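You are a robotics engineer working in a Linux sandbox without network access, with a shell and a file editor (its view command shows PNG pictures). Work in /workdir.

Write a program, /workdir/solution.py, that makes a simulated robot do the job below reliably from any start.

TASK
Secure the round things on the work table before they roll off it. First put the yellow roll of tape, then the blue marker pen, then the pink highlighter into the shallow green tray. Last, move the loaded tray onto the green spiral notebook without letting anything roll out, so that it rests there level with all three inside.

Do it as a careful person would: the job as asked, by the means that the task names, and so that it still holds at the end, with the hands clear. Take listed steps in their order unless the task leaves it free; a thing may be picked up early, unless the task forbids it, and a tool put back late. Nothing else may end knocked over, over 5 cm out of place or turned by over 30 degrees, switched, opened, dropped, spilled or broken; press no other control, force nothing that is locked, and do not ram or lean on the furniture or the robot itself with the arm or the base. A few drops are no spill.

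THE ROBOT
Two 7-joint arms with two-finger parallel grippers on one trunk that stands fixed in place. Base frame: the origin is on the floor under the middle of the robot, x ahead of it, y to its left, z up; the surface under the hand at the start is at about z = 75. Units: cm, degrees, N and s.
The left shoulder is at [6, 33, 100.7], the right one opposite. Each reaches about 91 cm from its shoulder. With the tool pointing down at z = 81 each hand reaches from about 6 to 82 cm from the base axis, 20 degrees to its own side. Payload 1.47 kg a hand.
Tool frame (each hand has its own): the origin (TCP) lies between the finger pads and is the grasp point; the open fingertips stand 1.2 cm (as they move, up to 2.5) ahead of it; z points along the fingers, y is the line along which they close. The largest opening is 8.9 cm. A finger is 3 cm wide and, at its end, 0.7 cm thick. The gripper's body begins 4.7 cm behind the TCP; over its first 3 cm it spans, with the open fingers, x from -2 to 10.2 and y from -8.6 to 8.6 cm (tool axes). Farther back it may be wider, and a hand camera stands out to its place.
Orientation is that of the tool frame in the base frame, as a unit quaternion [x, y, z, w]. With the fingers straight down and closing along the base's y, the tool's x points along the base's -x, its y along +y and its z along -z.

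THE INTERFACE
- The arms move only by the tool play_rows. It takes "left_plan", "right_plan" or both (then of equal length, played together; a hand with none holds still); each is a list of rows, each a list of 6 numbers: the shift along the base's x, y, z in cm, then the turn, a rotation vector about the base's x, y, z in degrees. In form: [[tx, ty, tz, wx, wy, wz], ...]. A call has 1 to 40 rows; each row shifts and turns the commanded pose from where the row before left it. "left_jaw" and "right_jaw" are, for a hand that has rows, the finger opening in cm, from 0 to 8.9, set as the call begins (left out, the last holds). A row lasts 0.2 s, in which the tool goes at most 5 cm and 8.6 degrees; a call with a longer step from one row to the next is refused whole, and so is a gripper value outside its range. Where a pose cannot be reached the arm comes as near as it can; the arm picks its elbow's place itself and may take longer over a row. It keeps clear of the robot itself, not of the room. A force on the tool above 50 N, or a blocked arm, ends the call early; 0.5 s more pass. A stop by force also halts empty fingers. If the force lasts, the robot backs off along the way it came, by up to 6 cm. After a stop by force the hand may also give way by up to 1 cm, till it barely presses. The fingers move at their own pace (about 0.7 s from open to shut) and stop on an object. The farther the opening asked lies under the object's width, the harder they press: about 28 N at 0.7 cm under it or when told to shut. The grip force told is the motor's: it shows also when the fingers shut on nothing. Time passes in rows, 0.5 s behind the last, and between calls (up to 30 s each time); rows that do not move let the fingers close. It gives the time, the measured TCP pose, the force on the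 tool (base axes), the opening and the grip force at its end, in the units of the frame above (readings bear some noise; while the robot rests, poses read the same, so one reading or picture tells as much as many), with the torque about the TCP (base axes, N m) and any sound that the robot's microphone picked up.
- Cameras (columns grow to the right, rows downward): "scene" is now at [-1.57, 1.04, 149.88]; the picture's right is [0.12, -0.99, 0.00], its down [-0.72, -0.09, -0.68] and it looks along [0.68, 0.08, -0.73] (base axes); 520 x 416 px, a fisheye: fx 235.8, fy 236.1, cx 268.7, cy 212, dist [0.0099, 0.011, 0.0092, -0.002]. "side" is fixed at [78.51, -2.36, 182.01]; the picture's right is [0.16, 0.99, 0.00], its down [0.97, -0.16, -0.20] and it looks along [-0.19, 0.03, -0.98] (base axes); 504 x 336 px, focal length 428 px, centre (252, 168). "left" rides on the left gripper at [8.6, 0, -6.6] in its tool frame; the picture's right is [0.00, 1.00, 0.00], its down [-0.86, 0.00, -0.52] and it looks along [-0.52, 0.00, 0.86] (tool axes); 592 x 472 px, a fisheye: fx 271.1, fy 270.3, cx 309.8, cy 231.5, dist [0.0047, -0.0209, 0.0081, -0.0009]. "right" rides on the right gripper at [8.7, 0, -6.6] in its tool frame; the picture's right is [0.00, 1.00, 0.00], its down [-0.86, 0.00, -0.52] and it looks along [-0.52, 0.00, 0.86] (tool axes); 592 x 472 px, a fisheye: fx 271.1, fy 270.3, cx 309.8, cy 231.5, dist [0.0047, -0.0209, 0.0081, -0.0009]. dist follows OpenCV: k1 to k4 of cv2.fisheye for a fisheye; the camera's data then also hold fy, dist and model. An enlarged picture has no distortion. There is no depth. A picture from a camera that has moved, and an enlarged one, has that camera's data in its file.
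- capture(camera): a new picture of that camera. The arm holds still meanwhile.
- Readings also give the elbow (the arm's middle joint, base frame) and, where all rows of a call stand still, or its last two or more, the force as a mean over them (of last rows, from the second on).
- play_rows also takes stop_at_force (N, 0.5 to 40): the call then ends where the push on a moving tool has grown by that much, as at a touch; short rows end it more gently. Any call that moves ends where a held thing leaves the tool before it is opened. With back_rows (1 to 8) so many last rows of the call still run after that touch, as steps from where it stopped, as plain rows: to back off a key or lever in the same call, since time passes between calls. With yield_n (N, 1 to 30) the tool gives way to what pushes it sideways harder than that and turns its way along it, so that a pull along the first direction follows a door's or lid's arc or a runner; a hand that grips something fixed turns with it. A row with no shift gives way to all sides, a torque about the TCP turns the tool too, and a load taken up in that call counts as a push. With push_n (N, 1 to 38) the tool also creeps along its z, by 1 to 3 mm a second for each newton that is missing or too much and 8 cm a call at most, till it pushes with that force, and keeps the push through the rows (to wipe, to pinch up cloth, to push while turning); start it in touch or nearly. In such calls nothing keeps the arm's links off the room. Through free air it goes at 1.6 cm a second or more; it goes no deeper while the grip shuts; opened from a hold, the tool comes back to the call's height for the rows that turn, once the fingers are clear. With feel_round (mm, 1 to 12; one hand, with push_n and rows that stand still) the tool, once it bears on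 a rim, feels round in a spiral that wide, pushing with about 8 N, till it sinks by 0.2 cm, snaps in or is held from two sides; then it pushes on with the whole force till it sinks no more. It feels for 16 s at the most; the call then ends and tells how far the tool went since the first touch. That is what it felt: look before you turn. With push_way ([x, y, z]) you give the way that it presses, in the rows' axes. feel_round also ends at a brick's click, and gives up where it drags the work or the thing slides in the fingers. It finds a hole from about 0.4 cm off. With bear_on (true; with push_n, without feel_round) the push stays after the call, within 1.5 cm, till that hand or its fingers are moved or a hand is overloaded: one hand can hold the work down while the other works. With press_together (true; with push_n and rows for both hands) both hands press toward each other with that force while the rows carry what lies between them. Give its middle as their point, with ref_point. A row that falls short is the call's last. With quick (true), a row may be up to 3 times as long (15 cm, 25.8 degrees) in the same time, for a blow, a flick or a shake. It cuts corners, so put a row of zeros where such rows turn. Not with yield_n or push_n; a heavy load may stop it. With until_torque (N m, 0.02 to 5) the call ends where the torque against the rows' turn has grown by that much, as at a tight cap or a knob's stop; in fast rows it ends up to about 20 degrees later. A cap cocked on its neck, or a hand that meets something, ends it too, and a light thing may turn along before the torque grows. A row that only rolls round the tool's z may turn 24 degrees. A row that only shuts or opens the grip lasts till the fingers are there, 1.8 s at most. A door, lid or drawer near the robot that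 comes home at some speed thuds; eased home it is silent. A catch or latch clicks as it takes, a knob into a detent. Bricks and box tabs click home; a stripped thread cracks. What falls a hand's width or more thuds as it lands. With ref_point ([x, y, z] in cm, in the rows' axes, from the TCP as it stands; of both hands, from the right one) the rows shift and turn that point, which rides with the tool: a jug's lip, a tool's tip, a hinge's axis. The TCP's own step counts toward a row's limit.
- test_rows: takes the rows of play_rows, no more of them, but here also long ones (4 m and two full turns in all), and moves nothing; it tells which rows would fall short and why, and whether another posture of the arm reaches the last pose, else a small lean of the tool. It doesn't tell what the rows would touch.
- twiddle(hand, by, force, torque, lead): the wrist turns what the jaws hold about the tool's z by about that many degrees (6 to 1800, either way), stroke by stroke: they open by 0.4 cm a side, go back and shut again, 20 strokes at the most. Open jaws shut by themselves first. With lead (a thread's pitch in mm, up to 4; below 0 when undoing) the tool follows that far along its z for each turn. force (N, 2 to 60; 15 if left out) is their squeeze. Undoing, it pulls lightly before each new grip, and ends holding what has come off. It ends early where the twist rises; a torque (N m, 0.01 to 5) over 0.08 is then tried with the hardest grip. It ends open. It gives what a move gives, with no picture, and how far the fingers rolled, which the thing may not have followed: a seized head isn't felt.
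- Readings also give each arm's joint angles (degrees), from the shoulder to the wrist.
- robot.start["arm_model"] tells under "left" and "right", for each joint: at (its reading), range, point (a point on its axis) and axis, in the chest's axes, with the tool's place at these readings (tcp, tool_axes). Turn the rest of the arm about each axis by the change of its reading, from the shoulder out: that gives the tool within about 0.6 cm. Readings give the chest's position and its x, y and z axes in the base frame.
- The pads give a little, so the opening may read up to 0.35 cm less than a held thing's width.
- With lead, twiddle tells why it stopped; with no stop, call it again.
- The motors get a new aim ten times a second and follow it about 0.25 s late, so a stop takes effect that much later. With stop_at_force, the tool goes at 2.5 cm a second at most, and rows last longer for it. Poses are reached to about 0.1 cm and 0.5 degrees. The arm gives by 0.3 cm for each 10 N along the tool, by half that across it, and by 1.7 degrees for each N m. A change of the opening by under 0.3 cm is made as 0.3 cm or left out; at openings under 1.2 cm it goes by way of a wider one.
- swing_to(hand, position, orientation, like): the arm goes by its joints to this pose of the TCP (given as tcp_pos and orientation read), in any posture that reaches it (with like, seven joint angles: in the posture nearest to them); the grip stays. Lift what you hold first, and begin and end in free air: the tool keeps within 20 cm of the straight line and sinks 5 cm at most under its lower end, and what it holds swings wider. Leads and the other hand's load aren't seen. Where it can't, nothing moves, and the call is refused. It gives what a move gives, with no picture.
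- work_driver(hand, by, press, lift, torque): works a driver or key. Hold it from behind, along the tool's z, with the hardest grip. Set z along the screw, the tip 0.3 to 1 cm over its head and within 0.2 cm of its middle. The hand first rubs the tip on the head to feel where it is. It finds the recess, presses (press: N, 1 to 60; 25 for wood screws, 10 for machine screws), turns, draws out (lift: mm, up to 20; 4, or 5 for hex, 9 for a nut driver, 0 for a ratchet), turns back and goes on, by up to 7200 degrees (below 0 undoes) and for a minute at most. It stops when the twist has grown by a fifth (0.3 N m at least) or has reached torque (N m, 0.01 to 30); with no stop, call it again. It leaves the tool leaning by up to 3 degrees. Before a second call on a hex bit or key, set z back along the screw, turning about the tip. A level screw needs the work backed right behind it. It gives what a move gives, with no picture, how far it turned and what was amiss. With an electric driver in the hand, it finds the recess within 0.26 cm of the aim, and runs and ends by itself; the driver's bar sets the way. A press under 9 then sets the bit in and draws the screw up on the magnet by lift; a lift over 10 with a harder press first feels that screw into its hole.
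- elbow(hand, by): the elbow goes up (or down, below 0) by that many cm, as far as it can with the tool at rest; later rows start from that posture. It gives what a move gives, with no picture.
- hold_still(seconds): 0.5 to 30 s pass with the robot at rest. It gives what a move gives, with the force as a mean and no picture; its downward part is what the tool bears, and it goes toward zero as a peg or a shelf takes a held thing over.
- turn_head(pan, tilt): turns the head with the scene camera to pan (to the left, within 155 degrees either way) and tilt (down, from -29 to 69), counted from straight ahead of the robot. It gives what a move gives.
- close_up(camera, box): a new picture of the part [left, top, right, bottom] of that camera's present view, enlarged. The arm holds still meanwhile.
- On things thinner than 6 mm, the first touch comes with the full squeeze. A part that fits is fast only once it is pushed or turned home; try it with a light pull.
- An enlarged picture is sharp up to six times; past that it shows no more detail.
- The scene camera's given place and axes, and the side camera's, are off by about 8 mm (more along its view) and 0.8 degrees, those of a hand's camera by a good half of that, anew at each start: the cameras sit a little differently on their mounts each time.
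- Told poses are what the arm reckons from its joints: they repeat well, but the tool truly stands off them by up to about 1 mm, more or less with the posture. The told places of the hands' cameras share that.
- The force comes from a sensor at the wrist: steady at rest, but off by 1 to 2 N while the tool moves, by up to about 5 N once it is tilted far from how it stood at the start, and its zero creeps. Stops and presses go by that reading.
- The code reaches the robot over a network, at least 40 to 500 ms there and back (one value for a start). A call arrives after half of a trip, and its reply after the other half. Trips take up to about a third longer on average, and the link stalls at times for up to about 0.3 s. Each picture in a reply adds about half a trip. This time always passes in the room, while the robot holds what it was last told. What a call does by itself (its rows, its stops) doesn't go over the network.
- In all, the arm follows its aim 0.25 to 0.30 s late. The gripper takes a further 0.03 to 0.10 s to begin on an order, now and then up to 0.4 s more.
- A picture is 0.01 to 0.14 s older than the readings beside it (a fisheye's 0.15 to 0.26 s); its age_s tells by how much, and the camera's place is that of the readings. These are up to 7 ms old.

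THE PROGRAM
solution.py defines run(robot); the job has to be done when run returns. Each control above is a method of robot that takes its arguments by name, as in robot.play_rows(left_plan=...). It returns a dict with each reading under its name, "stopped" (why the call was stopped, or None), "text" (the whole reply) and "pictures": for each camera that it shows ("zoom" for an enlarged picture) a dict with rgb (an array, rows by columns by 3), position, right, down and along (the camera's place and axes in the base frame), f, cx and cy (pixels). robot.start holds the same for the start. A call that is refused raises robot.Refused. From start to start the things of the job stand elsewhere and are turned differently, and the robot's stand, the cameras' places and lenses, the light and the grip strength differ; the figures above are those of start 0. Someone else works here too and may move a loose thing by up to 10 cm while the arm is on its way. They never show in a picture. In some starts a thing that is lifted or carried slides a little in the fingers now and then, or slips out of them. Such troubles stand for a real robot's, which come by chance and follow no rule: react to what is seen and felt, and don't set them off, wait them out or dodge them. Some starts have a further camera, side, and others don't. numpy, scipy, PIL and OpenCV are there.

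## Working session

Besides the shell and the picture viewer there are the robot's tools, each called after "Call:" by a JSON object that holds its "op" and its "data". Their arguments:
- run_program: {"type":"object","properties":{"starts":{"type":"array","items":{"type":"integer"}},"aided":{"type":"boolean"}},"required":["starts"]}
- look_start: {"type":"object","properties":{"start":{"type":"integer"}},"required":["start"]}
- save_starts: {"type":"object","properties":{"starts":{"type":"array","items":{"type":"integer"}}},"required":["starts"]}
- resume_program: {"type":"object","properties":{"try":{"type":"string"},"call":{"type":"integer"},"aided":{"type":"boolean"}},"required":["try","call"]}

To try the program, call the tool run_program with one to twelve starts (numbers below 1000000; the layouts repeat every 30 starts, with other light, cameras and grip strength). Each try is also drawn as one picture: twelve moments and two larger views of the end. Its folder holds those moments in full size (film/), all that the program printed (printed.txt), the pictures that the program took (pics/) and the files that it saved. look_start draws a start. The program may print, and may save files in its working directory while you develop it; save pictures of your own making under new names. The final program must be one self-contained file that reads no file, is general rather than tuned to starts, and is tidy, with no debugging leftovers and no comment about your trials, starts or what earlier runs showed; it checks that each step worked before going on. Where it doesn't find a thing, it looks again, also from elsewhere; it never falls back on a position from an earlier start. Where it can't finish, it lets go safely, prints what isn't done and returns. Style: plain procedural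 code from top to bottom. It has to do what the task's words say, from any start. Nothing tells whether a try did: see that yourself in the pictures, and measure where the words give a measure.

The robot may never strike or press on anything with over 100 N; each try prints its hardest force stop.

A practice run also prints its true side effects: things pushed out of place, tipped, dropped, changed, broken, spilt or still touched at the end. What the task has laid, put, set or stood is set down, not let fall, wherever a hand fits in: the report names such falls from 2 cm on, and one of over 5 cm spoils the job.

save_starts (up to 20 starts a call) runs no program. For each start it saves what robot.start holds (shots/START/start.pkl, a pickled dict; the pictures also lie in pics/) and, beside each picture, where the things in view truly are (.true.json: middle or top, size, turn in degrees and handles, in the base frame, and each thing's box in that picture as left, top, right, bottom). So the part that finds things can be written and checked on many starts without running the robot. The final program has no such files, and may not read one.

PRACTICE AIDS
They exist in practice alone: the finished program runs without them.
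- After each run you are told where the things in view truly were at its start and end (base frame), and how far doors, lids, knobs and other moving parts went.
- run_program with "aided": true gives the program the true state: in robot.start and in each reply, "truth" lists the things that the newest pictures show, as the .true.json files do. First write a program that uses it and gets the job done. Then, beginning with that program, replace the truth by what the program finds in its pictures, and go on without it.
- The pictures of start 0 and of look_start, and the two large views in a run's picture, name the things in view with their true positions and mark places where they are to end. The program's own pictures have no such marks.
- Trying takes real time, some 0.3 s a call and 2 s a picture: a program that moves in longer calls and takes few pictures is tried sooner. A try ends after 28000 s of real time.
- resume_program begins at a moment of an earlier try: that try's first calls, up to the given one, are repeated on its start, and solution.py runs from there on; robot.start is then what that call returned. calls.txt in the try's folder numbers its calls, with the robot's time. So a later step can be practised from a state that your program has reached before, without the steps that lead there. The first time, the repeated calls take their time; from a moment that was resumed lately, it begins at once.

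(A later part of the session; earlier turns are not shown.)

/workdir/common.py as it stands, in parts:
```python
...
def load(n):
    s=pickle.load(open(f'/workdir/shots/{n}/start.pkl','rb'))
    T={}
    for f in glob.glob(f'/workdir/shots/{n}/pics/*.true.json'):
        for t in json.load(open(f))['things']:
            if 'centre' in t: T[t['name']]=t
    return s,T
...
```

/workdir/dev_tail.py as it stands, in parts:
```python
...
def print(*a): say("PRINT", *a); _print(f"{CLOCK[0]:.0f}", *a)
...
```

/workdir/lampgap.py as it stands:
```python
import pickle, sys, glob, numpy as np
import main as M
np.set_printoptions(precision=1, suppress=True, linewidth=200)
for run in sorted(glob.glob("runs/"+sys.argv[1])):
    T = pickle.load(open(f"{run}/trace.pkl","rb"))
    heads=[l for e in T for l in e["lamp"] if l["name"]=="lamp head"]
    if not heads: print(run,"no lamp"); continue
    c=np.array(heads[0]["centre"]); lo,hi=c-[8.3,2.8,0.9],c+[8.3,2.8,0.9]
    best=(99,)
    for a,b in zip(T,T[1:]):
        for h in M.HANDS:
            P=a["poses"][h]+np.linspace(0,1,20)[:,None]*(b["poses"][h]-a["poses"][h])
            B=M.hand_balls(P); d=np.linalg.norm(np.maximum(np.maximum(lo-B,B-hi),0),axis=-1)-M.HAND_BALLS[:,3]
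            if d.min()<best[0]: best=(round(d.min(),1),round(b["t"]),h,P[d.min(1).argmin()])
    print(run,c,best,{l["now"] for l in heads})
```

Call:
{"op": "run_program", "data": {"starts": [16,17,18,23,9,15,21,8], "aided": true}}

```text
start 16: the program ran to its end; ended at 712 s after 295 calls; force stops 0; side effects: none; picture: runs/021_start16/film.png
truly, at the start (base frame, cm): insulating tape middle [38.8, 10.6, 75.9], turned 20.0 degrees; small tray top [63.7, -1.5, 75.5], turned -117.0 degrees; marker pen middle [53.2, 36.0, 75.9], turned 50.0 degrees; highlighter middle [46.2, -13.9, 75.8], turned 101.0 degrees; small tray middle [63.7, -1.5, 76.3], turned -117.0 degrees; notebook middle [64.7, -24.6, 75.6], turned -99.0 degrees; blue phone middle [70.0, 25.0, 75.4], turned 4.0 degrees; screen cloth middle [71.7, 1.2, 75.1], its own corners [[77.1, 10.7, 75.1], [63.6, 6.8, 75.0], [66.5, -7.4, 75.0], [80.4, -3.4, 75.1]], 100% lying open; gadget drawer middle [53.7, -0.5, 62.3], slid to 0.0 (shut 0.0, open 32.8)
truly, at the end (base frame, cm): insulating tape middle [66.6, 2.6, 76.5], turned -28.0 degrees; small tray top [63.4, -1.1, 75.6], turned -117.0 degrees; marker pen middle [66.9, -5.5, 76.4], turned 59.0 degrees; highlighter middle [62.4, -5.0, 76.3], turned -145.0 degrees; small tray middle [63.4, -1.1, 76.4], turned -117.0 degrees; notebook middle [64.7, -24.6, 75.6], turned -99.0 degrees; white charger middle [73.0, 47.8, 76.3], turned -95.0 degrees; table phone plug middle [72.5, 38.5, 75.3], turned -87.0 degrees; power bank middle [71.8, 60.3, 76.5], turned -100.0 degrees; table wide usb plug middle [77.5, 47.4, 76.4], turned -95.0 degrees; blue phone middle [70.0, 25.0, 75.4], turned 4.0 degrees
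truly, parts that move: gadget drawer slides from 0 (shut) to 328 (open) mm: 0 at the start, 0 to 0 on the way, 0 at the end; lamp head turns from -20 (shut) to 50 (open) degrees: -0.4 at the start, -0.4 to -0.4 on the way, -0.4 at the end; lamp button slides from 0 (shut) to 2 (open) mm: -0 at the start, -0 to -0 on the way, -0 at the end; blue phone power key slides from 0 (shut) to 1 (open) mm: -0 at the start, -0 to -0 on the way, -0 at the end; power bank button slides from 0 (shut) to 1 (open) mm: -0 at the start, -0 to -0 on the way, -0 at the end; stationery drawer slides from 0 (shut) to 328 (open) mm: 0 at the start, 0 to 0 on the way, 0 at the end
225 Looking again: the right hand did not get where it should (out of reach).
283 Looking again: too little of the cloth lies free to hold it down.
323 Looking again: too little of the cloth lies free to hold it down.
360 Looking again: too little of the cloth lies free to hold it down.
398 Looking again: too little of the cloth lies free to hold it down.
436 Looking again: too little of the cloth lies free to hold it down.
474 Looking again: too little of the cloth lies free to hold it down.
512 Looking again: too little of the cloth lies free to hold it down.
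550 Looking again: too little of the cloth lies free to hold it down.
589 Looking again: too little of the cloth lies free to hold it down.
627 Looking again: too little of the cloth lies free to hold it down.
666 Looking again: too little of the cloth lies free to hold it down.
706 Looking again: too little of the cloth lies free to hold it down.
712 Not done: the tray onto the notebook
{'far': (0.51, 'tape', 65), 'near': (0.55, 'highlighter', 87)} {'left': array([-0.39,  0.27,  0.78]), 'right': array([-0.3 ,  0.  , -0.24])}

start 17: the program ran to its end; ended at 1279 s after 582 calls; force stops 0; side effects: none; picture: runs/021_start17/film.png
truly, at the start (base frame, cm): insulating tape middle [41.9, 29.6, 75.9], turned 33.0 degrees; small tray top [58.2, -5.7, 75.5], turned 97.0 degrees; marker pen middle [55.8, 45.4, 75.9], turned 142.0 degrees; highlighter middle [40.5, -8.4, 75.8], turned 168.0 degrees; small tray middle [58.2, -5.7, 76.3], turned 97.0 degrees; notebook middle [41.3, -32.9, 75.6], turned -180.0 degrees; blue phone middle [70.0, 20.0, 75.4], turned 4.0 degrees; table phone plug middle [72.5, 33.5, 75.3], turned -87.0 degrees; white charger middle [73.0, 42.8, 76.3], turned -95.0 degrees; screen cloth middle [71.7, -3.8, 75.1], its own corners [[77.2, 5.7, 75.1], [63.5, 1.8, 75.0], [66.5, -12.4, 75.1], [80.4, -8.5, 75.1]], 100% lying open; table wide usb plug middle [77.5, 42.4, 76.4], turned -95.0 degrees; empty cable box middle [82.8, 9.8, 76.3], turned -176.0 degrees; gadget drawer middle [53.7, -5.5, 62.3], slid to 0.0 (shut 0.0, open 32.8)
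truly, at the end (base frame, cm): insulating tape middle [54.8, -1.6, 76.3], turned 56.0 degrees; small tray top [57.9, -6.0, 75.4], turned 97.0 degrees; marker pen middle [63.6, -5.5, 76.2], turned 97.0 degrees; highlighter middle [60.0, -9.5, 76.2], turned -107.0 degrees; small tray middle [57.9, -6.0, 76.2], turned 97.0 degrees; notebook middle [41.3, -32.9, 75.6], turned -180.0 degrees; white charger middle [73.0, 42.8, 76.3], turned -95.0 degrees; power bank middle [71.8, 55.3, 76.5], turned -100.0 degrees; table phone plug middle [72.5, 33.5, 75.3], turned -87.0 degrees
truly, parts that move: gadget drawer slides from 0 (shut) to 328 (open) mm: 0 at the start, 0 to 0 on the way, 0 at the end; lamp head turns from -20 (shut) to 50 (open) degrees: -0.4 at the start, -0.4 to -0.4 on the way, -0.4 at the end; lamp button slides from 0 (shut) to 2 (open) mm: -0 at the start, -0 to -0 on the way, -0 at the end; blue phone power key slides from 0 (shut) to 1 (open) mm: -0 at the start, -0 to -0 on the way, -0 at the end; stationery drawer slides from 0 (shut) to 328 (open) mm: 0 at the start, 0 to 0 on the way, 0 at the end; power bank button slides from 0 (shut) to 1 (open) mm: -0 at the start, -0 to -0 on the way, -0 at the end; fan rotor turns from 0 (shut) to 360 (open) degrees: 0 at the start, 0 to 0 on the way, 0 at the end
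195 Looking again: the right hand did not get where it should (out of reach).
282 Looking again: the right hand did not get where it should (out of reach).
370 Looking again: the right hand did not get where it should (out of reach).
458 Looking again: the right hand did not get where it should (out of reach).
544 Looking again: the right hand did not get where it should (out of reach).
634 Looking again: the right hand did not get where it should (out of reach).
723 Looking again: the right hand did not get where it should (out of reach).
812 Looking again: the right hand did not get where it should (out of reach).
900 Looking again: the right hand did not get where it should (out of reach).
989 Looking again: the right hand did not get where it should (out of reach).
1075 Looking again: the right hand did not get where it should (out of reach).
1166 Looking again: the right hand did not get where it should (out of reach).
1254 Looking again: the right hand did not get where it should (out of reach).
1279 Not done: the tray onto the notebook
{'far': (1.06, 'highlighter', 72), 'near': (0.74, 'highlighter', 12)} {'left': array([ 0.27, -0.42, -0.51]), 'right': array([-0.33,  0.3 ,  0.51])}

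start 18: the program ran to its end; ended at 1224 s after 566 calls; force stops 0; side effects: none; picture: runs/021_start18/film.png
truly, at the start (base frame, cm): insulating tape middle [41.7, 33.6, 75.9], turned 69.0 degrees; small tray top [57.0, -1.0, 75.5], turned -158.0 degrees; marker pen middle [58.4, 42.2, 75.9], turned 147.0 degrees; highlighter middle [47.2, 18.9, 75.8], turned -10.0 degrees; small tray middle [57.0, -1.0, 76.3], turned -158.0 degrees; notebook middle [60.5, -26.0, 75.6], turned -134.0 degrees; table phone plug middle [72.5, 33.5, 75.3], turned -87.0 degrees; screen cloth middle [71.7, -3.8, 75.1], its own corners [[77.2, 5.7, 75.1], [63.6, 1.8, 75.0], [66.5, -12.4, 75.1], [80.4, -8.5, 75.1]], 100% lying open; white charger middle [73.0, 42.8, 76.3], turned -95.0 degrees; blue phone middle [70.0, 20.0, 75.4], turned 4.0 degrees; gadget drawer middle [53.7, -5.5, 62.3], slid to 0.0 (shut 0.0, open 32.8); table wide usb plug middle [77.5, 42.4, 76.4], turned -95.0 degrees; power bank middle [71.8, 55.3, 76.5], turned -100.0 degrees; lamp head middle [90.5, -1.6, 100.7], turned to -0.4 degrees (shut -20.0, open 50.0)
truly, at the end (base frame, cm): insulating tape middle [51.9, -0.6, 76.4], turned -7.0 degrees; small tray top [57.3, -1.7, 75.5], turned -161.0 degrees; marker pen middle [58.1, -4.0, 76.2], turned -151.0 degrees; highlighter middle [59.4, 1.3, 76.3], turned 50.0 degrees; small tray middle [57.3, -1.7, 76.3], turned -161.0 degrees; notebook middle [60.5, -26.0, 75.6], turned -134.0 degrees; white charger middle [73.0, 42.8, 76.3], turned -95.0 degrees; power bank middle [71.8, 55.3, 76.5], turned -100.0 degrees; table phone plug middle [72.5, 33.5, 75.3], turned -87.0 degrees; table wide usb plug middle [77.5, 42.4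, 76.4], turned -95.0 degrees
truly, parts that move: gadget drawer slides from 0 (shut) to 328 (open) mm: 0 at the start, 0 to 0 on the way, 0 at the end; lamp head turns from -20 (shut) to 50 (open) degrees: -0.4 at the start, -0.4 to -0.4 on the way, -0.4 at the end; lamp button slides from 0 (shut) to 2 (open) mm: -0 at the start, -0 to -0 on the way, -0 at the end; blue phone power key slides from 0 (shut) to 1 (open) mm: -0 at the start, -0 to -0 on the way, -0 at the end; stationery drawer slides from 0 (shut) to 328 (open) mm: 0 at the start, 0 to 0 on the way, 0 at the end; power bank button slides from 0 (shut) to 1 (open) mm: -0 at the start, -0 to -0 on the way, -0 at the end
38 Looking again: the fingers met something above the tape.
233 Looking again: the right hand did not get where it should (out of reach).
320 Looking again: the right hand did not get where it should (out of reach).
408 Looking again: the right hand did not get where it should (out of reach).
497 Looking again: the right hand did not get where it should (out of reach).
587 Looking again: the right hand did not get where it should (out of reach).
676 Looking again: the right hand did not get where it should (out of reach).
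765 Looking again: the right hand did not get where it should (out of reach).
851 Looking again: the right hand did not get where it should (out of reach).
938 Looking again: the right hand did not get where it should (out of reach).
1026 Looking again: the right hand did not get where it should (out of reach).
1115 Looking again: the right hand did not get where it should (out of reach).
1199 Looking again: the right hand did not get where it should (out of reach).
1224 Not done: the tray onto the notebook
{'far': (0.67, 'notebook', 100), 'near': (3.43, 'tape', 4)} {'left': array([-0.21, -0.27, -0.21]), 'right': array([-0.15, -0.06,  0.09])}

start 23: the program ran to its end; ended at 1351 s after 573 calls; force stops 0; side effects: none; picture: runs/021_start23/film.png
truly, at the start (base frame, cm): insulating tape middle [39.0, 7.8, 75.9], turned 121.0 degrees; small tray top [60.9, -4.4, 75.5], turned -7.0 degrees; marker pen middle [61.8, 30.9, 75.9], turned -80.0 degrees; highlighter middle [43.1, -7.6, 75.8], turned -35.0 degrees; small tray middle [60.9, -4.4, 76.3], turned -7.0 degrees; notebook middle [50.6, -31.3, 75.6], turned 91.0 degrees; screen cloth middle [71.7, -8.8, 75.1], its own corners [[77.2, 0.7, 75.1], [63.6, -3.2, 75.0], [66.5, -17.4, 75.1], [80.4, -13.5, 75.1]], 100% lying open; gadget drawer middle [53.7, -10.5, 62.3], slid to 0.0 (shut 0.0, open 32.8); blue phone middle [70.0, 15.0, 75.4], turned 4.0 degrees; lamp head middle [90.5, -6.6, 100.7], turned to -0.4 degrees (shut -20.0, open 50.0); table phone plug middle [72.5, 28.5, 75.3], turned -87.0 degrees
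truly, at the end (base frame, cm): insulating tape middle [53.9, 0.7, 76.4], turned 149.0 degrees; small tray top [59.3, -1.2, 75.5], turned -7.0 degrees; marker pen middle [58.9, -5.8, 76.2], turned 4.0 degrees; highlighter middle [62.4, -0.3, 76.3], turned 23.0 degrees; small tray middle [59.3, -1.2, 76.3], turned -7.0 degrees; notebook middle [50.6, -31.3, 75.6], turned 91.0 degrees; power bank middle [71.8, 50.3, 76.5], turned -100.0 degrees; white charger middle [73.0, 37.8, 76.3], turned -95.0 degrees; table wide usb plug middle [77.5, 37.4, 76.4], turned -95.0 degrees; table phone plug middle [72.5, 28.5, 75.3], turned -87.0 degrees
truly, parts that move: gadget drawer slides from 0 (shut) to 328 (open) mm: 0 at the start, 0 to 0 on the way, 0 at the end; lamp head turns from -20 (shut) to 50 (open) degrees: -0.4 at the start, -0.4 to -0.4 on the way, -0.4 at the end; lamp button slides from 0 (shut) to 2 (open) mm: -0 at the start, -0 to -0 on the way, -0 at the end; blue phone power key slides from 0 (shut) to 1 (open) mm: -0 at the start, -0 to -0 on the way, -0 at the end; power bank button slides from 0 (shut) to 1 (open) mm: -0 at the start, -0 to -0 on the way, -0 at the end; stationery drawer slides from 0 (shut) to 328 (open) mm: 0 at the start, 0 to 0 on the way, 0 at the end; fan button slides from 0 (shut) to 2 (open) mm: -0 at the start, -0 to -0 on the way, -0 at the end
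217 Looking again: the right hand did not get where it should (out of reach).
311 Looking again: the right hand did not get where it should (out of reach).
406 Looking again: the right hand did not get where it should (out of reach).
502 Looking again: the right hand did not get where it should (out of reach).
598 Looking again: the right hand did not get where it should (out of reach).
693 Looking again: the right hand did not get where it should (out of reach).
786 Looking again: the right hand did not get where it should (out of reach).
880 Looking again: the right hand did not get where it should (out of reach).
965 Looking again: the tray slipped out of the fingers.
1047 Looking again: the tray slipped out of the fingers.
1133 Looking again: the right hand did not get where it should (out of reach).
1228 Looking again: the right hand did not get where it should (out of reach).
1323 Looking again: the right hand did not get where it should (out of reach).
1351 Not done: the tray onto the notebook
{'far': (0.52, 'notebook', 30), 'near': (0.33, 'highlighter', 17)} {'left': array([ 0.48,  0.03, -0.51]), 'right': array([ 0.27, -0.51, -0.66])}

start 9: the program ran to its end; ended at 281 s after 196 calls; force stops 0; side effects: screen cloth is still touched; picture: runs/021_start9/film.png
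truly, at the start (base frame, cm): insulating tape middle [67.2, 22.5, 75.9], turned -41.0 degrees; small tray top [70.2, -7.4, 75.5], turned 167.0 degrees; marker pen middle [68.4, 38.2, 75.9], turned -97.0 degrees; highlighter middle [50.9, 8.0, 75.8], turned -84.0 degrees; small tray middle [70.2, -7.4, 76.3], turned 167.0 degrees; notebook middle [64.2, -36.9, 75.6], turned -85.0 degrees; blue phone middle [80.0, 20.0, 75.4], turned 4.0 degrees; gadget drawer middle [63.7, -5.5, 62.3], slid to 0.0 (shut 0.0, open 32.8); table phone plug middle [82.5, 33.5, 75.3], turned -87.0 degrees; screen cloth middle [81.7, -3.8, 75.1], its own corners [[87.1, 5.7, 75.1], [73.2, 1.7, 75.2], [76.5, -12.4, 75.0], [90.4, -8.4, 75.1]], 100% lying open; white charger middle [83.0, 42.8, 76.3], turned -95.0 degrees
truly, at the end (base frame, cm): insulating tape middle [65.5, -4.0, 76.4], turned -41.0 degrees; small tray top [70.4, -7.1, 75.5], turned 165.0 degrees; marker pen middle [69.6, -9.6, 76.2], turned 176.0 degrees; highlighter middle [74.3, -5.9, 76.3], turned -164.0 degrees; small tray middle [70.4, -7.1, 76.3], turned 165.0 degrees; notebook middle [64.2, -36.9, 75.6], turned -85.0 degrees; screen cloth middle [82.3, -3.8, 75.1], its own corners [[87.8, 5.6, 75.1], [73.9, 1.7, 75.3], [77.0, -12.2, 75.1], [90.9, -8.5, 75.1]], 100% lying open; empty cable box middle [92.8, 9.8, 76.3], turned -176.0 degrees; lamp button middle [102.1, 1.0, 77.3], slid to -0.0 (shut 0.0, open 0.2); blue phone middle [80.0, 20.0, 75.4], turned 4.0 degrees; cordless reading lamp middle [105.0, -2.0, 87.5], turned -95.0 degrees; gadget drawer middle [63.7, -5.5, 62.3], slid to 0.0 (shut 0.0, open 32.8); lamp head middle [100.5, -1.6, 100.7], turned to -0.4 degrees (shut -20.0, open 50.0); wooden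 phone stand middle [107.5, -18.1, 80.9], turned -100.0 degrees; table phone plug middle [82.5, 33.5, 75.3], turned -87.0 degrees; table charging cable middle [102.9, 29.8, 75.2]
truly, parts that move: gadget drawer slides from 0 (shut) to 328 (open) mm: 0 at the start, 0 to 0 on the way, 0 at the end; lamp head turns from -20 (shut) to 50 (open) degrees: -0.4 at the start, -0.4 to -0.4 on the way, -0.4 at the end; lamp button slides from 0 (shut) to 2 (open) mm: -0 at the start, -0 to -0 on the way, -0 at the end; blue phone power key slides from 0 (shut) to 1 (open) mm: -0 at the start, -0 to -0 on the way, -0 at the end; power bank button slides from 0 (shut) to 1 (open) mm: -0 at the start, -0 to -0 on the way, -0 at the end; stationery drawer slides from 0 (shut) to 328 (open) mm: 0 at the start, 0 to 0 on the way, 0 at the end
195 Looking again: the right hand did not get where it should (out of reach).
259 Looking again: the left hand cannot reach the tray.
263 Looking again: the right hand did not get where it should (out of reach).
265 Looking again: the right hand did not get where it should (out of reach).
266 Looking again: the right hand did not get where it should (out of reach).
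268 Looking again: the right hand did not get where it should (out of reach).
270 Looking again: the right hand did not get where it should (out of reach).
271 Looking again: the right hand did not get where it should (out of reach).
273 Looking again: the right hand did not get where it should (out of reach).
275 Looking again: the right hand did not get where it should (out of reach).
276 Looking again: the right hand did not get where it should (out of reach).
278 Looking again: the right hand did not get where it should (out of reach).
279 Looking again: the right hand did not get where it should (out of reach).
281 The hands are not parked: the right hand did not get where it should (out of reach).
281 Not done: the tray onto the notebook
{'far': (0.84, 'tray', 16), 'near': (0.41, 'tray', 17)} {'left': array([-0.06,  0.09, -0.15]), 'right': array([-0.18, -0.36, -0.27])}

start 15: the program ran to its end; ended at 240 s after 126 calls; force stops 0; side effects: none; picture: runs/021_start15/film.png
truly, at the start (base frame, cm): insulating tape middle [63.1, 15.1, 75.9], turned -161.0 degrees; small tray top [65.4, -2.6, 75.4], turned -74.0 degrees; marker pen middle [52.1, 26.6, 75.9], turned 11.0 degrees; highlighter middle [47.1, -4.4, 75.8], turned 110.0 degrees; small tray middle [65.4, -2.6, 76.2], turned -74.0 degrees; notebook middle [83.2, -35.4, 75.6], turned 175.0 degrees; screen cloth middle [81.7, -3.8, 75.1], its own corners [[87.2, 5.7, 75.1], [73.2, 1.7, 75.1], [76.5, -12.4, 75.1], [90.4, -8.5, 75.1]], 100% lying open; gadget drawer middle [63.7, -5.5, 62.3], slid to 0.0 (shut 0.0, open 32.8)
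truly, at the end (base frame, cm): insulating tape middle [81.5, -31.2, 77.6], turned -180.0 degrees; small tray top [83.1, -35.7, 76.7], turned -94.0 degrees; marker pen middle [87.6, -36.5, 77.7], turned -104.0 degrees; highlighter middle [81.6, -39.4, 77.5], turned 56.0 degrees; small tray middle [83.1, -35.7, 77.5], turned -94.0 degrees; notebook middle [83.2, -35.4, 75.6], turned 175.0 degrees
truly, parts that move: gadget drawer slides from 0 (shut) to 328 (open) mm: 0 at the start, 0 to 0 on the way, 0 at the end; lamp head turns from -20 (shut) to 50 (open) degrees: -0.4 at the start, -0.4 to -0.4 on the way, -0.4 at the end; blue phone power key slides from 0 (shut) to 1 (open) mm: -0 at the start, -0 to -0 on the way, -0 at the end; power bank button slides from 0 (shut) to 1 (open) mm: -0 at the start, -0 to -0 on the way, -0 at the end; stationery drawer slides from 0 (shut) to 328 (open) mm: 0 at the start, 0 to 0 on the way, 0 at the end; lamp button slides from 0 (shut) to 2 (open) mm: -0 at the start, -0 to -0 on the way, -0 at the end
168 Looking again: the tray slipped out of the fingers.
240 Done: the tray rests on the notebook with the tape, the marker and the highlighter in it.
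{'far': (0.54, 'highlighter', 19), 'near': (0.48, 'tray', 25)} {'left': array([ 0.15, -0.3 , -0.09]), 'right': array([-0.39, -0.27,  0.3 ])}

start 21: the program ran to its end; ended at 729 s after 400 calls; force stops 0; side effects: none; picture: runs/021_start21/film.png
truly, at the start (base frame, cm): insulating tape middle [43.6, 30.2, 75.9], turned -57.0 degrees; small tray top [64.0, -12.3, 75.5], turned -86.0 degrees; marker pen middle [57.1, 33.7, 75.9], turned -101.0 degrees; highlighter middle [42.9, -15.2, 75.8], turned -61.0 degrees; small tray middle [64.0, -12.3, 76.3], turned -86.0 degrees; notebook middle [53.4, -37.2, 75.6], turned -54.0 degrees; blue phone middle [75.0, 15.0, 75.4], turned 4.0 degrees; table phone plug middle [77.5, 28.5, 75.3], turned -87.0 degrees; gadget drawer middle [58.7, -10.5, 62.3], slid to 0.0 (shut 0.0, open 32.8); white charger middle [78.0, 37.8, 76.3], turned -95.0 degrees; screen cloth middle [76.7, -8.8, 75.1], its own corners [[82.2, 0.7, 75.1], [68.6, -3.2, 75.0], [71.5, -17.4, 75.1], [85.4, -13.5, 75.1]], 100% lying open; table wide usb plug middle [82.5, 37.4, 76.4], turned -95.0 degrees
truly, at the end (base frame, cm): insulating tape middle [55.5, -32.4, 77.6], turned -109.0 degrees; small tray top [53.8, -37.2, 76.7], turned -143.0 degrees; marker pen middle [56.4, -39.8, 77.5], turned 25.0 degrees; highlighter middle [49.9, -37.1, 77.5], turned 8.0 degrees; small tray middle [53.8, -37.2, 77.5], turned -143.0 degrees; notebook middle [53.4, -37.2, 75.6], turned -54.0 degrees; power bank middle [76.8, 50.3, 76.5], turned -100.0 degrees; white charger middle [78.0, 37.8, 76.3], turned -95.0 degrees
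truly, parts that move: gadget drawer slides from 0 (shut) to 328 (open) mm: 0 at the start, 0 to 0 on the way, 0 at the end; lamp head turns from -20 (shut) to 50 (open) degrees: -0.4 at the start, -0.4 to -0.4 on the way, -0.4 at the end; lamp button slides from 0 (shut) to 2 (open) mm: -0 at the start, -0 to -0 on the way, -0 at the end; stationery drawer slides from 0 (shut) to 328 (open) mm: 0 at the start, 0 to 0 on the way, 0 at the end; power bank button slides from 0 (shut) to 1 (open) mm: -0 at the start, -0 to -0 on the way, -0 at the end; blue phone power key slides from 0 (shut) to 1 (open) mm: -0 at the start, -0 to -0 on the way, -0 at the end
227 Looking again: the fingers met something above the tray.
308 Looking again: the fingers met something above the tray.
391 Looking again: the fingers met something above the tray.
470 Looking again: the fingers met something above the tray.
553 Looking again: the fingers met something above the tray.
644 Looking again: the tray slipped out of the fingers.
728 Done: the tray rests on the notebook with the tape, the marker and the highlighter in it.
{'far': (1.17, 'notebook', 60), 'near': (0.74, 'notebook', 6)} {'left': array([-0.57,  0.03, -0.18]), 'right': array([ 0.42,  0.15, -0.15])}

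start 8: the program ran to its end; ended at 1205 s after 559 calls; force stops 0; side effects: none; picture: runs/021_start8/film.png
truly, at the start (base frame, cm): insulating tape middle [67.0, 19.6, 75.9], turned -85.0 degrees; small tray top [66.9, -2.3, 75.5], turned 16.0 degrees; marker pen middle [68.5, 32.2, 75.9], turned 1.0 degrees; highlighter middle [43.8, -15.0, 75.8], turned 45.0 degrees; small tray middle [66.9, -2.3, 76.3], turned 16.0 degrees; notebook middle [56.8, -34.8, 75.6], turned 15.0 degrees; blue phone middle [75.0, 20.0, 75.4], turned 4.0 degrees; table phone plug middle [77.5, 33.5, 75.3], turned -87.0 degrees; screen cloth middle [76.7, -3.8, 75.1], its own corners [[82.2, 5.7, 75.1], [68.6, 1.7, 75.0], [71.5, -12.4, 75.1], [85.4, -8.5, 75.1]], 100% lying open; white charger middle [78.0, 42.8, 76.3], turned -95.0 degrees; empty cable box middle [87.8, 9.8, 76.3], turned -176.0 degrees; gadget drawer middle [58.7, -5.5, 62.3], slid to 0.0 (shut 0.0, open 32.8); table wide usb plug middle [82.5, 42.4, 76.4], turned -95.0 degrees; lamp head middle [95.5, -1.6, 100.7], turned to -0.4 degrees (shut -20.0, open 50.0)
truly, at the end (base frame, cm): insulating tape middle [67.1, 0.3, 76.4], turned -139.0 degrees; small tray top [67.4, -2.7, 75.5], turned 13.0 degrees; marker pen middle [71.0, -7.2, 76.3], turned 19.0 degrees; highlighter middle [70.8, -2.4, 76.3], turned 33.0 degrees; small tray middle [67.4, -2.7, 76.3], turned 13.0 degrees; notebook middle [56.8, -34.8, 75.6], turned 15.0 degrees; power bank middle [76.8, 55.3, 76.5], turned -100.0 degrees; white charger middle [78.0, 42.8, 76.3], turned -95.0 degrees
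truly, parts that move: gadget drawer slides from 0 (shut) to 328 (open) mm: 0 at the start, 0 to 0 on the way, 0 at the end; lamp head turns from -20 (shut) to 50 (open) degrees: -0.4 at the start, -0.4 to -0.4 on the way, -0.4 at the end; lamp button slides from 0 (shut) to 2 (open) mm: -0 at the start, -0 to -0 on the way, -0 at the end; power bank button slides from 0 (shut) to 1 (open) mm: -0 at the start, -0 to -0 on the way, -0 at the end; stationery drawer slides from 0 (shut) to 328 (open) mm: 0 at the start, 0 to 0 on the way, 0 at the end; blue phone power key slides from 0 (shut) to 1 (open) mm: -0 at the start, -0 to -0 on the way, -0 at the end
113 Looking again: the highlighter has moved.
222 Looking again: the right hand did not get where it should (out of reach).
311 Looking again: the right hand did not get where it should (out of reach).
401 Looking again: the right hand did not get where it should (out of reach).
487 Looking again: the right hand did not get where it should (out of reach).
574 Looking again: the right hand did not get where it should (out of reach).
661 Looking again: the right hand did not get where it should (out of reach).
747 Looking again: the right hand did not get where it should (out of reach).
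834 Looking again: the right hand did not get where it should (out of reach).
921 Looking again: the right hand did not get where it should (out of reach).
1006 Looking again: the right hand did not get where it should (out of reach).
1092 Looking again: the right hand did not get where it should (out of reach).
1178 Looking again: the right hand did not get where it should (out of reach).
1205 Not done: the tray onto the notebook
{'far': (0.82, 'tray', 21), 'near': (1.91, 'highlighter', 12)} {'left': array([-0.42, -0.09, -0.27]), 'right': array([-0.3 ,  0.03,  0.21])}
```

```bash
cd /workdir && for s in 9 21 16; do echo "=== $s"; awk '/FREE_TRAY/{f=1} f' runs/021_start$s/detail.txt | grep -v "locate \(tape\|marker\|highlighter\)" | cut -c1-190 | head -48; done; python3 lampgap.py '021_*'
```

```text
=== 9
143 FREE_TRAY
143 SURVEY
149 view 15 survey  left
149 view 16 survey  right
149   locate notebook True [ 64.53 -36.82   4.62] err [ 0.33  0.08 -0.38]
149   locate tray True [ 70.76  -6.57 166.63] err [ 0.56  0.63 -0.37]
149   locate cloth True [82.45 -2.95 13.19] err 
159 view 17 look_over tray right
159   locate tray True [ 70.43  -6.86 166.15] err [ 0.23  0.34 -0.85]
167   lower right 0.19 [85.08 -6.43 78.05 49.38 40.22  0.17] 2.51
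172 TAKE left tray [  2.   -6.8 180. ] 40 1.7999999999999998
175 view 18 take tray left
175   locate tray True [ 70.37  -7.12 166.08] err [-0.03  0.08  0.08]
181   lower left -0.02 [ 68.45   0.28  78.35 -14.07  39.83  -0.04] 1.76
195 PRINT Looking again: the right hand did not get where it should (out of reach).
203   lower left 0.88 [ 68.42   0.31  79.45 -14.03  40.44  -0.22] 0.41
213 SURVEY
219 view 19 survey  left
219 view 20 survey  right
219   locate notebook True [ 64.51 -36.84   4.82] err [ 0.31  0.06 -0.18]
219   locate tray True [ 70.8   -6.52 165.46] err [0.5  0.58 0.46]
219   locate cloth True [82.8  -3.12 14.03] err 
229 view 21 look_over tray right
229   locate tray True [ 70.35  -6.89 165.07] err [0.05 0.21 0.07]
229 FREE_TRAY
229 SURVEY
235 view 22 survey  left
235 view 23 survey  right
235   locate notebook True [ 64.49 -36.86   4.58] err [ 0.29  0.04 -0.42]
235   locate tray True [ 70.83  -6.52 165.53] err [0.53 0.58 0.53]
235   locate cloth True [82.82 -3.13 13.86] err 
245 view 24 look_over tray right
245   locate tray True [ 70.46  -6.88 165.02] err [0.16 0.22 0.02]
254   lower right 0.19 [82.5   0.5  78.05 -6.57 39.95  0.07] 2.48
259   unreachable left [ 66.23 -12.79  78.63 -14.98  40.     0.  ] [ 52.4  -10.6   78.63 -14.98  40.     0.  ]
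259   unreachable left [ 67.19 -13.05  78.63 -14.98  40.     0.  ] [ 53.36 -10.86  78.63 -14.98  40.     0.  ]
259   unreachable left [ 65.26 -12.53  78.63 -14.98  40.     0.  ] [ 51.43 -10.34  78.63 -14.98  40.     0.  ]
259   unreachable left [ 64.29 -12.27  78.63 -14.98  40.     0.  ] [ 50.47 -10.08  78.63 -14.98  40.     0.  ]
259   unreachable left [ 64.63 -12.36  78.66 -14.98  30.     0.  ] [ 50.8  -10.17  78.66 -14.98  30.     0.  ]
259   unreachable left [ 68.16 -13.31  78.63 -14.98  40.     0.  ] [ 54.33 -11.12  78.63 -14.98  40.     0.  ]
259   unreachable left [ 63.66 -12.1   78.66 -14.98  30.     0.  ] [ 49.84  -9.91  78.66 -14.98  30.     0.  ]
259   unreachable left [ 63.33 -12.01  78.63 -14.98  40.     0.  ] [ 49.5   -9.82  78.63 -14.98  40.     0.  ]
259   unreachable left [ 65.6  -12.62  78.66 -14.98  30.     0.  ] [ 51.77 -10.43  78.66 -14.98  30.     0.  ]
259   unreachable left [ 62.7  -11.85  78.66 -14.98  30.     0.  ] [ 48.87  -9.66  78.66 -14.98  30.     0.  ]
259   unreachable left [ 66.56 -12.88  78.66 -14.98  30.     0.  ] [ 52.73 -10.69  78.66 -14.98  30.     0.  ]
259   unreachable left [ 69.12 -13.56  78.63 -14.98  40.     0.  ] [ 55.3  -11.37  78.63 -14.98  40.     0.  ]
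259   unreachable left [ 62.36 -11.76  78.63 -14.98  40.     0.  ] [ 48.53  -9.57  78.63 -14.98  40.     0.  ]
259   unreachable left [ 67.53 -13.14  78.66 -14.98  30.     0.  ] [ 53.7  -10.95  78.66 -14.98  30.     0.  ]
=== 21
176 FREE_TRAY
176 SURVEY
183 view 15 survey  left
183 view 16 survey  right
183   locate notebook True [ 53.88 -37.35  37.01] err [ 0.48 -0.15  1.01]
183   locate tray True [ 66.01 -13.57  96.68] err [0.11 0.13 0.68]
183   locate cloth True [77.13 -8.64 18.03] err 
194 view 17 look_over tray right
194   locate tray True [ 65.94 -13.63  96.8 ] err [0.04 0.07 0.8 ]
205   lower right 0.1 [ 79.24 -11.05  77.94  16.7   20.03  -0.03] 2.52
211   unreachable left [ 59.05 -13.23  78.66 -83.2   30.     0.  ] [ 47.63  -9.52  78.66 -83.2   30.     0.  ]
211   unreachable left [ 59.01 -12.88  78.63 -83.2   40.     0.  ] [ 47.59  -9.18  78.63 -83.2   40.     0.  ]
211   unreachable left [ 58.93 -12.24  78.66 -83.2   30.     0.  ] [ 47.52  -8.53  78.66 -83.2   30.     0.  ]
211   unreachable left [ 59.12 -13.88  78.63 -83.2   40.     0.  ] [ 47.71 -10.17  78.63 -83.2   40.     0.  ]
211   unreachable left [ 58.89 -11.89  78.63 -83.2   40.     0.  ] [ 47.47  -8.18  78.63 -83.2   40.     0.  ]
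211   unreachable left [ 59.24 -14.87  78.63 -83.2   40.     0.  ] [ 47.83 -11.16  78.63 -83.2   40.     0.  ]
211   unreachable left [ 59.17 -14.22  78.66 -83.2   30.     0.  ] [ 47.75 -10.51  78.66 -83.2   30.     0.  ]
211   unreachable left [ 59.36 -15.86  78.63 -83.2   40.     0.  ] [ 47.95 -12.15  78.63 -83.2   40.     0.  ]
211   unreachable left [ 59.48 -16.86  78.63 -83.2   40.     0.  ] [ 48.07 -13.15  78.63 -83.2   40.     0.  ]
211   unreachable left [ 58.81 -11.24  78.66 -83.2   30.     0.  ] [ 47.4   -7.53  78.66 -83.2   30.     0.  ]
211   unreachable left [ 58.77 -10.9   78.63 -83.2   40.     0.  ] [ 47.36  -7.19  78.63 -83.2   40.     0.  ]
211   unreachable left [ 59.28 -15.21  78.66 -83.2   30.     0.  ] [ 47.87 -11.51  78.66 -83.2   30.     0.  ]
211   unreachable left [ 58.86 -11.62  78.6  -83.2   20.     0.  ] [ 47.44  -7.92  78.6  -83.2   20.     0.  ]
211   unreachable left [ 58.74 -10.63  78.6  -83.2   20.     0.  ] [ 47.32  -6.92  78.6  -83.2   20.     0.  ]
211   unreachable left [ 58.97 -12.62  78.6  -83.2   20.     0.  ] [ 47.56  -8.91  78.6  -83.2   20.     0.  ]
211   unreachable left [ 58.38  -7.65  78.6  -83.2   20.     0.  ] [ 46.97  -3.94  78.6  -83.2   20.     0.  ]
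211   unreachable left [ 58.5   -8.65  78.6  -83.2   20.     0.  ] [ 47.09  -4.94  78.6  -83.2   20.     0.  ]
211   unreachable left [ 58.69 -10.25  78.66 -83.2   30.     0.  ] [ 47.28  -6.54  78.66 -83.2   30.     0.  ]
211 TAKE left tray [  6.    6.8 180. ] 30 1.7999999999999998
222 view 18 take tray left
222   locate tray True [ 66.   -13.72  96.55] err [-0.   -0.02  0.55]
227   lower left 1.84 [ 58.43  -7.33  80.25 -83.61  30.12   0.04] 1.72
227 PRINT Looking again: the fingers met something above the tray.
240 SURVEY
246 view 19 survey  left
246 view 20 survey  right
246   locate notebook True [ 53.83 -37.33  36.97] err [ 0.43 -0.13  0.97]
246   locate tray True [ 66.06 -13.58  96.48] err [0.06 0.12 0.48]
246   locate cloth True [77.35 -8.65 17.6 ] err 
257 view 21 look_over tray right
257   locate tray True [ 66.03 -13.65  96.58] err [0.03 0.05 0.58]
257   locate notebook True [ 54.04 -36.95  36.41] err [0.64 0.25 0.41]
257 FREE_TRAY
257 SURVEY
264 view 22 survey  left
264 view 23 survey  right
264   locate notebook True [ 53.83 -37.36  36.92] err [ 0.43 -0.16  0.92]
264   locate tray True [ 66.06 -13.61  96.38] err [0.06 0.09 0.38]
=== 16
159 FREE_TRAY
159 SURVEY
166 view 15 survey  left
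166 view 16 survey  right
166   locate notebook True [ 64.73 -24.94 171.5 ] err [ 0.03 -0.34  0.5 ]
166   locate tray True [63.3  -1.38 62.95] err [-0.   -0.18 -0.05]
166   locate cloth True [71.27  1.3  13.09] err 
178 view 17 look_over tray right
178   locate tray True [63.26 -1.27 63.61] err [-0.04 -0.07  0.61]
188   lower right 0.2 [75.08 -1.09 78.04 24.52 20.4   0.05] 2.49
193   unreachable left [56.18 -0.24 78.66 63.61 30.    0.  ] [40.81 10.93 78.66 63.61 30.    0.  ]
193   unreachable left [55.74 -1.13 78.66 63.61 30.    0.  ] [40.36 10.03 78.66 63.61 30.    0.  ]
193   unreachable left [55.58 -1.44 78.63 63.61 40.    0.  ] [40.21  9.72 78.63 63.61 40.    0.  ]
193   unreachable left [55.29 -2.03 78.66 63.61 30.    0.  ] [39.92  9.14 78.66 63.61 30.    0.  ]
193   unreachable left [56.03 -0.55 78.63 63.61 40.    0.  ] [40.65 10.62 78.63 63.61 40.    0.  ]
193   unreachable left [55.14 -2.34 78.63 63.61 40.    0.  ] [39.77  8.83 78.63 63.61 40.    0.  ]
193   unreachable left [56.47  0.35 78.63 63.61 40.    0.  ] [41.1  11.52 78.63 63.61 40.    0.  ]
193   unreachable left [56.91  1.24 78.63 63.61 40.    0.  ] [41.54 12.41 78.63 63.61 40.    0.  ]
193   unreachable left [54.85 -2.92 78.66 63.61 30.    0.  ] [39.48  8.24 78.66 63.61 30.    0.  ]
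193   unreachable left [54.69 -3.24 78.63 63.61 40.    0.  ] [39.32  7.93 78.63 63.61 40.    0.  ]
193   unreachable left [54.57 -3.48 78.6  63.61 20.    0.  ] [39.2   7.69 78.6  63.61 20.    0.  ]
193   unreachable left [55.02 -2.58 78.6  63.61 20.    0.  ] [39.65  8.59 78.6  63.61 20.    0.  ]
193   unreachable left [56.63  0.66 78.66 63.61 30.    0.  ] [41.25 11.83 78.66 63.61 30.    0.  ]
193   unreachable left [54.4  -3.82 78.66 63.61 30.    0.  ] [39.03  7.35 78.66 63.61 30.    0.  ]
193   unreachable left [54.25 -4.13 78.63 63.61 40.    0.  ] [38.88  7.04 78.63 63.61 40.    0.  ]
193 TAKE left tray [  1.    6.8 180. ] 40 1.7999999999999998
203 view 18 take tray left
203   locate tray True [63.35 -1.08 63.11] err [ 0.05  0.12 -0.89]
210   lower left 0.29 [  58.46    4.27   78.66 -116.76   39.9    -0.12] 1.83
225 PRINT Looking again: the right hand did not get where it should (out of reach).
234   lower left 0.22 [  58.55    4.3    79.17 -116.58   39.95    0.36] 0.39
246 SURVEY
253 view 19 survey  left
253 view 20 survey  right
253   locate notebook True [ 64.74 -25.01 171.57] err [ 0.04 -0.41  0.57]
253   locate tray True [63.49 -1.16 63.32] err [ 0.09 -0.06  0.32]
253   locate cloth True [69.77  0.96 32.32] err 
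264 view 21 look_over tray right
264   locate tray True [63.47 -1.25 63.51] err [ 0.07 -0.15  0.51]
264 FREE_TRAY
264 SURVEY
271 view 22 survey  left
271 view 23 survey  right
271   locate notebook True [ 64.76 -24.96 171.53] err [ 0.06 -0.36  0.53]
271   locate tray True [63.5  -1.26 62.84] err [ 0.1  -0.16 -0.16]
271   locate cloth True [69.7   1.03 32.31] err 
283 view 24 look_over tray right
283   locate tray True [63.47 -1.24 63.54] err [ 0.07 -0.14  0.54]
runs/021_start15 [100.5  -1.6 100.7] (np.float64(18.8), 102, 'left', array([ 68.4,  -1.9,  92.9, -84.1,   0. ,   9.7])) {-0.4}
runs/021_start16 [ 90.5   3.4 100.7] (np.float64(3.8), 242, 'right', array([75.1, -1.1, 83.9, 24.6, 20.1, -0.1])) {-0.4}
runs/021_start17 [ 90.5  -1.6 100.7] (np.float64(5.5), 1269, 'right', array([73.5, -2.6, 84. , 54.5, 20.2, -0. ])) {-0.4}
runs/021_start18 [ 90.5  -1.6 100.7] (np.float64(4.5), 954, 'right', array([74.7, -6.9, 84.1, 50.7, 20.3,  0.2])) {-0.4}
runs/021_start21 [ 95.5  -6.6 100.7] (np.float64(3.6), 563, 'right', array([ 80.4, -11.1,  84. ,  16.4,  21. ,   0. ])) {-0.4}
runs/021_start23 [ 90.5  -6.6 100.7] (np.float64(3.2), 974, 'right', array([ 76.7, -12. ,  84. ,  16.7,  21.1,   0. ])) {-0.4}
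runs/021_start8 [ 95.5  -1.6 100.7] (np.float64(3.2), 1195, 'right', array([81.6, -5. , 84. , 20.6, 29.9,  0.2])) {-0.4}
runs/021_start9 [100.5  -1.6 100.7] (np.float64(6.3), 209, 'right', array([84.1, -6.9, 83.9, 49.5, 40.3, -0. ])) {-0.4}
```

```bash
cd /workdir && awk '/FREE_TRAY/{f=1} f' runs/021_start9/detail.txt | grep -v "locate \(tape\|marker\|highlighter\)\|unreachable" | cut -c1-190 | tail -22; echo; awk '/FREE_TRAY/{f=1} f' runs/021_start21/detail.txt | grep  "TAKE\|lower\|PRINT" | cut -c1-190; cat show.py; tail -25 runs/021_start9/calls.txt | tr '\n' ';'; python3 - <<'EOF'
import pickle,numpy as np
np.set_printoptions(precision=1, suppress=True, linewidth=200)
T=pickle.load(open('/workdir/runs/021_start9/trace.pkl','rb'))
for e in T:
    if e['t']>250 and (e['t']<268): print(round(e['t'],1), e['poses']['left'], e['poses']['right'], e['joints']['right'], e['force']['right'])
EOF
```

```text
235 view 22 survey  left
235 view 23 survey  right
235   locate notebook True [ 64.49 -36.86   4.58] err [ 0.29  0.04 -0.42]
235   locate tray True [ 70.83  -6.52 165.53] err [0.53 0.58 0.53]
235   locate cloth True [82.82 -3.13 13.86] err 
245 view 24 look_over tray right
245   locate tray True [ 70.46  -6.88 165.02] err [0.16 0.22 0.02]
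254   lower right 0.19 [82.5   0.5  78.05 -6.57 39.95  0.07] 2.48
259 PRINT Looking again: the left hand cannot reach the tray.
263 PRINT Looking again: the right hand did not get where it should (out of reach).
265 PRINT Looking again: the right hand did not get where it should (out of reach).
266 PRINT Looking again: the right hand did not get where it should (out of reach).
268 PRINT Looking again: the right hand did not get where it should (out of reach).
270 PRINT Looking again: the right hand did not get where it should (out of reach).
271 PRINT Looking again: the right hand did not get where it should (out of reach).
273 PRINT Looking again: the right hand did not get where it should (out of reach).
275 PRINT Looking again: the right hand did not get where it should (out of reach).
276 PRINT Looking again: the right hand did not get where it should (out of reach).
278 PRINT Looking again: the right hand did not get where it should (out of reach).
279 PRINT Looking again: the right hand did not get where it should (out of reach).
281 PRINT The hands are not parked: the right hand did not get where it should (out of reach).
281 PRINT Not done: the tray onto the notebook

205   lower right 0.1 [ 79.24 -11.05  77.94  16.7   20.03  -0.03] 2.52
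211 TAKE left tray [  6.    6.8 180. ] 30 1.7999999999999998
227   lower left 1.84 [ 58.43  -7.33  80.25 -83.61  30.12   0.04] 1.72
227 PRINT Looking again: the fingers met something above the tray.
286   lower right 0.12 [ 79.44 -11.14  77.96  17.03  20.13  -0.1 ] 2.48
292 TAKE left tray [  3.    6.8 180. ] 40 1.7999999999999998
308   lower left 1.85 [ 58.78  -9.86  80.22 -83.58  40.11   0.08] 1.76
308 PRINT Looking again: the fingers met something above the tray.
366   lower right 0.1 [ 79.4  -10.18  77.94  17.35  19.88  -0.24] 2.52
372 TAKE left tray [  4.    6.8 180. ] 40 1.7999999999999998
391   lower left 1.81 [ 58.78  -8.91  80.18 -84.31  39.74   0.01] 1.84
391 PRINT Looking again: the fingers met something above the tray.
449   lower right 0.12 [ 79.59 -10.28  77.96  17.31  20.18   0.08] 2.48
454 TAKE left tray [  6.    6.8 180. ] 30 1.7999999999999998
470   lower left 1.82 [ 58.76  -7.17  80.23 -84.2   29.94   0.04] 1.76
470 PRINT Looking again: the fingers met something above the tray.
528   lower right 0.11 [ 80.   -11.18  77.95  16.56  19.88  -0.1 ] 2.52
535 TAKE left tray [  3.    6.8 180. ] 40 1.7999999999999998
553   lower left 1.85 [ 59.11  -9.86  80.22 -84.69  39.57   0.16] 1.72
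553 PRINT Looking again: the fingers met something above the tray.
612   lower right 0.1 [79.24 -8.33 77.94 18.47 19.85  0.04] 2.44
618 TAKE left tray [  7.    6.8 180. ] 40 1.7999999999999998
635   lower left 0.07 [ 58.94  -5.86  78.44 -85.28  39.64  -0.06] 1.8
644 PRINT Looking again: the tray slipped out of the fingers.
683 TAKE right tray [0.  6.8 0. ] 0 1.7999999999999998
695   lower right -0.07 [ 51.76 -13.09  77.92  93.81   0.16  -0.01] 1.8
713   lower right -0.08 [ 49.65 -31.93  79.46  37.2    0.18  -0.18] 0.4
728 PRINT Done: the tray rests on the notebook with the tape, the marker and the highlighter in it.
import sys, pickle, cv2, numpy as np, main as m
PAL=np.array([(128,128,128),(0,0,0),(255,220,0),(255,80,180),(0,60,255),(255,255,255),(150,255,200),(0,150,0),(120,200,255),(150,100,50)],np.uint8)
def restore(e):
    m.readings.clear(); m.readings.update(e['readings']); m.cameras.clear(); m.cameras.update(e['cameras'])
    m.world.clear(); m.world.update(e['world']); m.held.clear(); m.held.update(e['held'])
    pic=dict(e['pic'],rgb=cv2.imdecode(e['pic']['rgb'],1))
    return m.make_view(e['hand'],pic)
def log(run): return pickle.load(open(f'/workdir/runs/{run}/log.pkl','rb'))
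def panel(e,i):
    v=restore(e); rgb=v['rgb'].copy()
    for name,p in m.world.items():
        pts=m.project(v,m.with_last(m.to_base(m.outline(name),p),m.level(name,p)+m.SLICES[name][0][0]))
        for q in pts: cv2.circle(rgb,(int(q[0]),int(q[1])),1,(255,0,0),-1)
    cv2.putText(rgb,f"{i} {e['tag']} {e['hand']}",(5,20),0,0.6,(255,255,0),2)
    return np.hstack([rgb,PAL[v['labels']]])
if __name__=='__main__':
    L=log(sys.argv[1]); ims=[panel(L[int(i)],i) for i in sys.argv[2:]]
    im=np.vstack(ims)
    cv2.imwrite('/workdir/v/show.png',im[...,::-1])
172 261.6 s test_rows;173 262.4 s play_rows;174 263.2 s play_rows;175 264.0 s play_rows;176 264.8 s play_rows;177 265.7 s play_rows;178 266.5 s play_rows;179 267.3 s play_rows;180 268.1 s play_rows;181 268.9 s play_rows;182 269.7 s play_rows;183 270.5 s play_rows;184 271.3 s play_rows;185 272.1 s play_rows;186 272.9 s play_rows;187 273.8 s play_rows;188 274.6 s play_rows;189 275.4 s play_rows;190 276.2 s play_rows;191 277.0 s play_rows;192 277.8 s play_rows;193 278.6 s play_rows;194 279.4 s play_rows;195 280.2 s play_rows;196 281.1 s play_rows;254.0 [ 47.9  46.  108.   -0.1   0.1   0. ] [82.5  0.5 78.  -6.6 40.   0.1] [27.5, 77.4, -1.2, 37.8, -35.7, 35.7, 58.2] [0.1, 0.1, 0.7]
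255.8 [ 47.9  46.  108.1  -0.1   0.1   0. ] [82.8  0.7 78.  -6.4 41.   0.2] [27.8, 78.8, -1.9, 35.8, -35.9, 35.4, 58.7] [-2.2, -0.9, 15.3]
259.2 [62.2 11.7 93.3 -0.2  0.1  0. ] [82.8  0.6 78.  -6.4 41.   0.2] [27.8, 78.8, -1.9, 35.9, -35.9, 35.3, 58.7] [-2.1, -1.4, 15.4]
262.4 [62.2 11.7 93.3 -0.1  0.1  0. ] [82.8  0.6 78.  -6.5 40.7  0.2] [27.7, 78.7, -1.9, 36.0, -35.5, 35.4, 58.4] [0.4, 0.0, 8.9]
263.2 [62.2 11.7 93.3 -0.1  0.1  0. ] [82.8  0.6 78.  -6.5 40.8  0.2] [27.8, 78.7, -1.9, 36.0, -35.5, 35.4, 58.4] [0.4, -0.1, 9.0]
264.0 [62.2 11.7 93.3 -0.1  0.1  0. ] [82.8  0.6 78.  -6.5 40.8  0.2] [27.8, 78.7, -1.9, 36.0, -35.5, 35.4, 58.4] [0.4, 0.0, 8.9]
264.8 [62.2 11.7 93.3 -0.1  0.1  0. ] [82.8  0.6 78.  -6.5 40.8  0.2] [27.8, 78.7, -1.9, 36.0, -35.5, 35.4, 58.4] [0.3, -0.1, 8.9]
265.7 [62.2 11.7 93.3 -0.1  0.1  0. ] [82.8  0.6 78.  -6.5 40.8  0.2] [27.8, 78.7, -1.9, 36.0, -35.5, 35.4, 58.4] [0.3, 0.0, 8.9]
266.5 [62.2 11.7 93.3 -0.1  0.1  0. ] [82.8  0.6 78.  -6.5 40.8  0.2] [27.8, 78.7, -1.9, 36.0, -35.5, 35.4, 58.4] [0.4, 0.0, 8.8]
267.3 [62.2 11.7 93.3 -0.1  0.1  0. ] [82.8  0.6 78.  -6.5 40.8  0.2] [27.8, 78.7, -1.9, 36.0, -35.5, 35.4, 58.4] [0.3, 0.0, 8.9]
```

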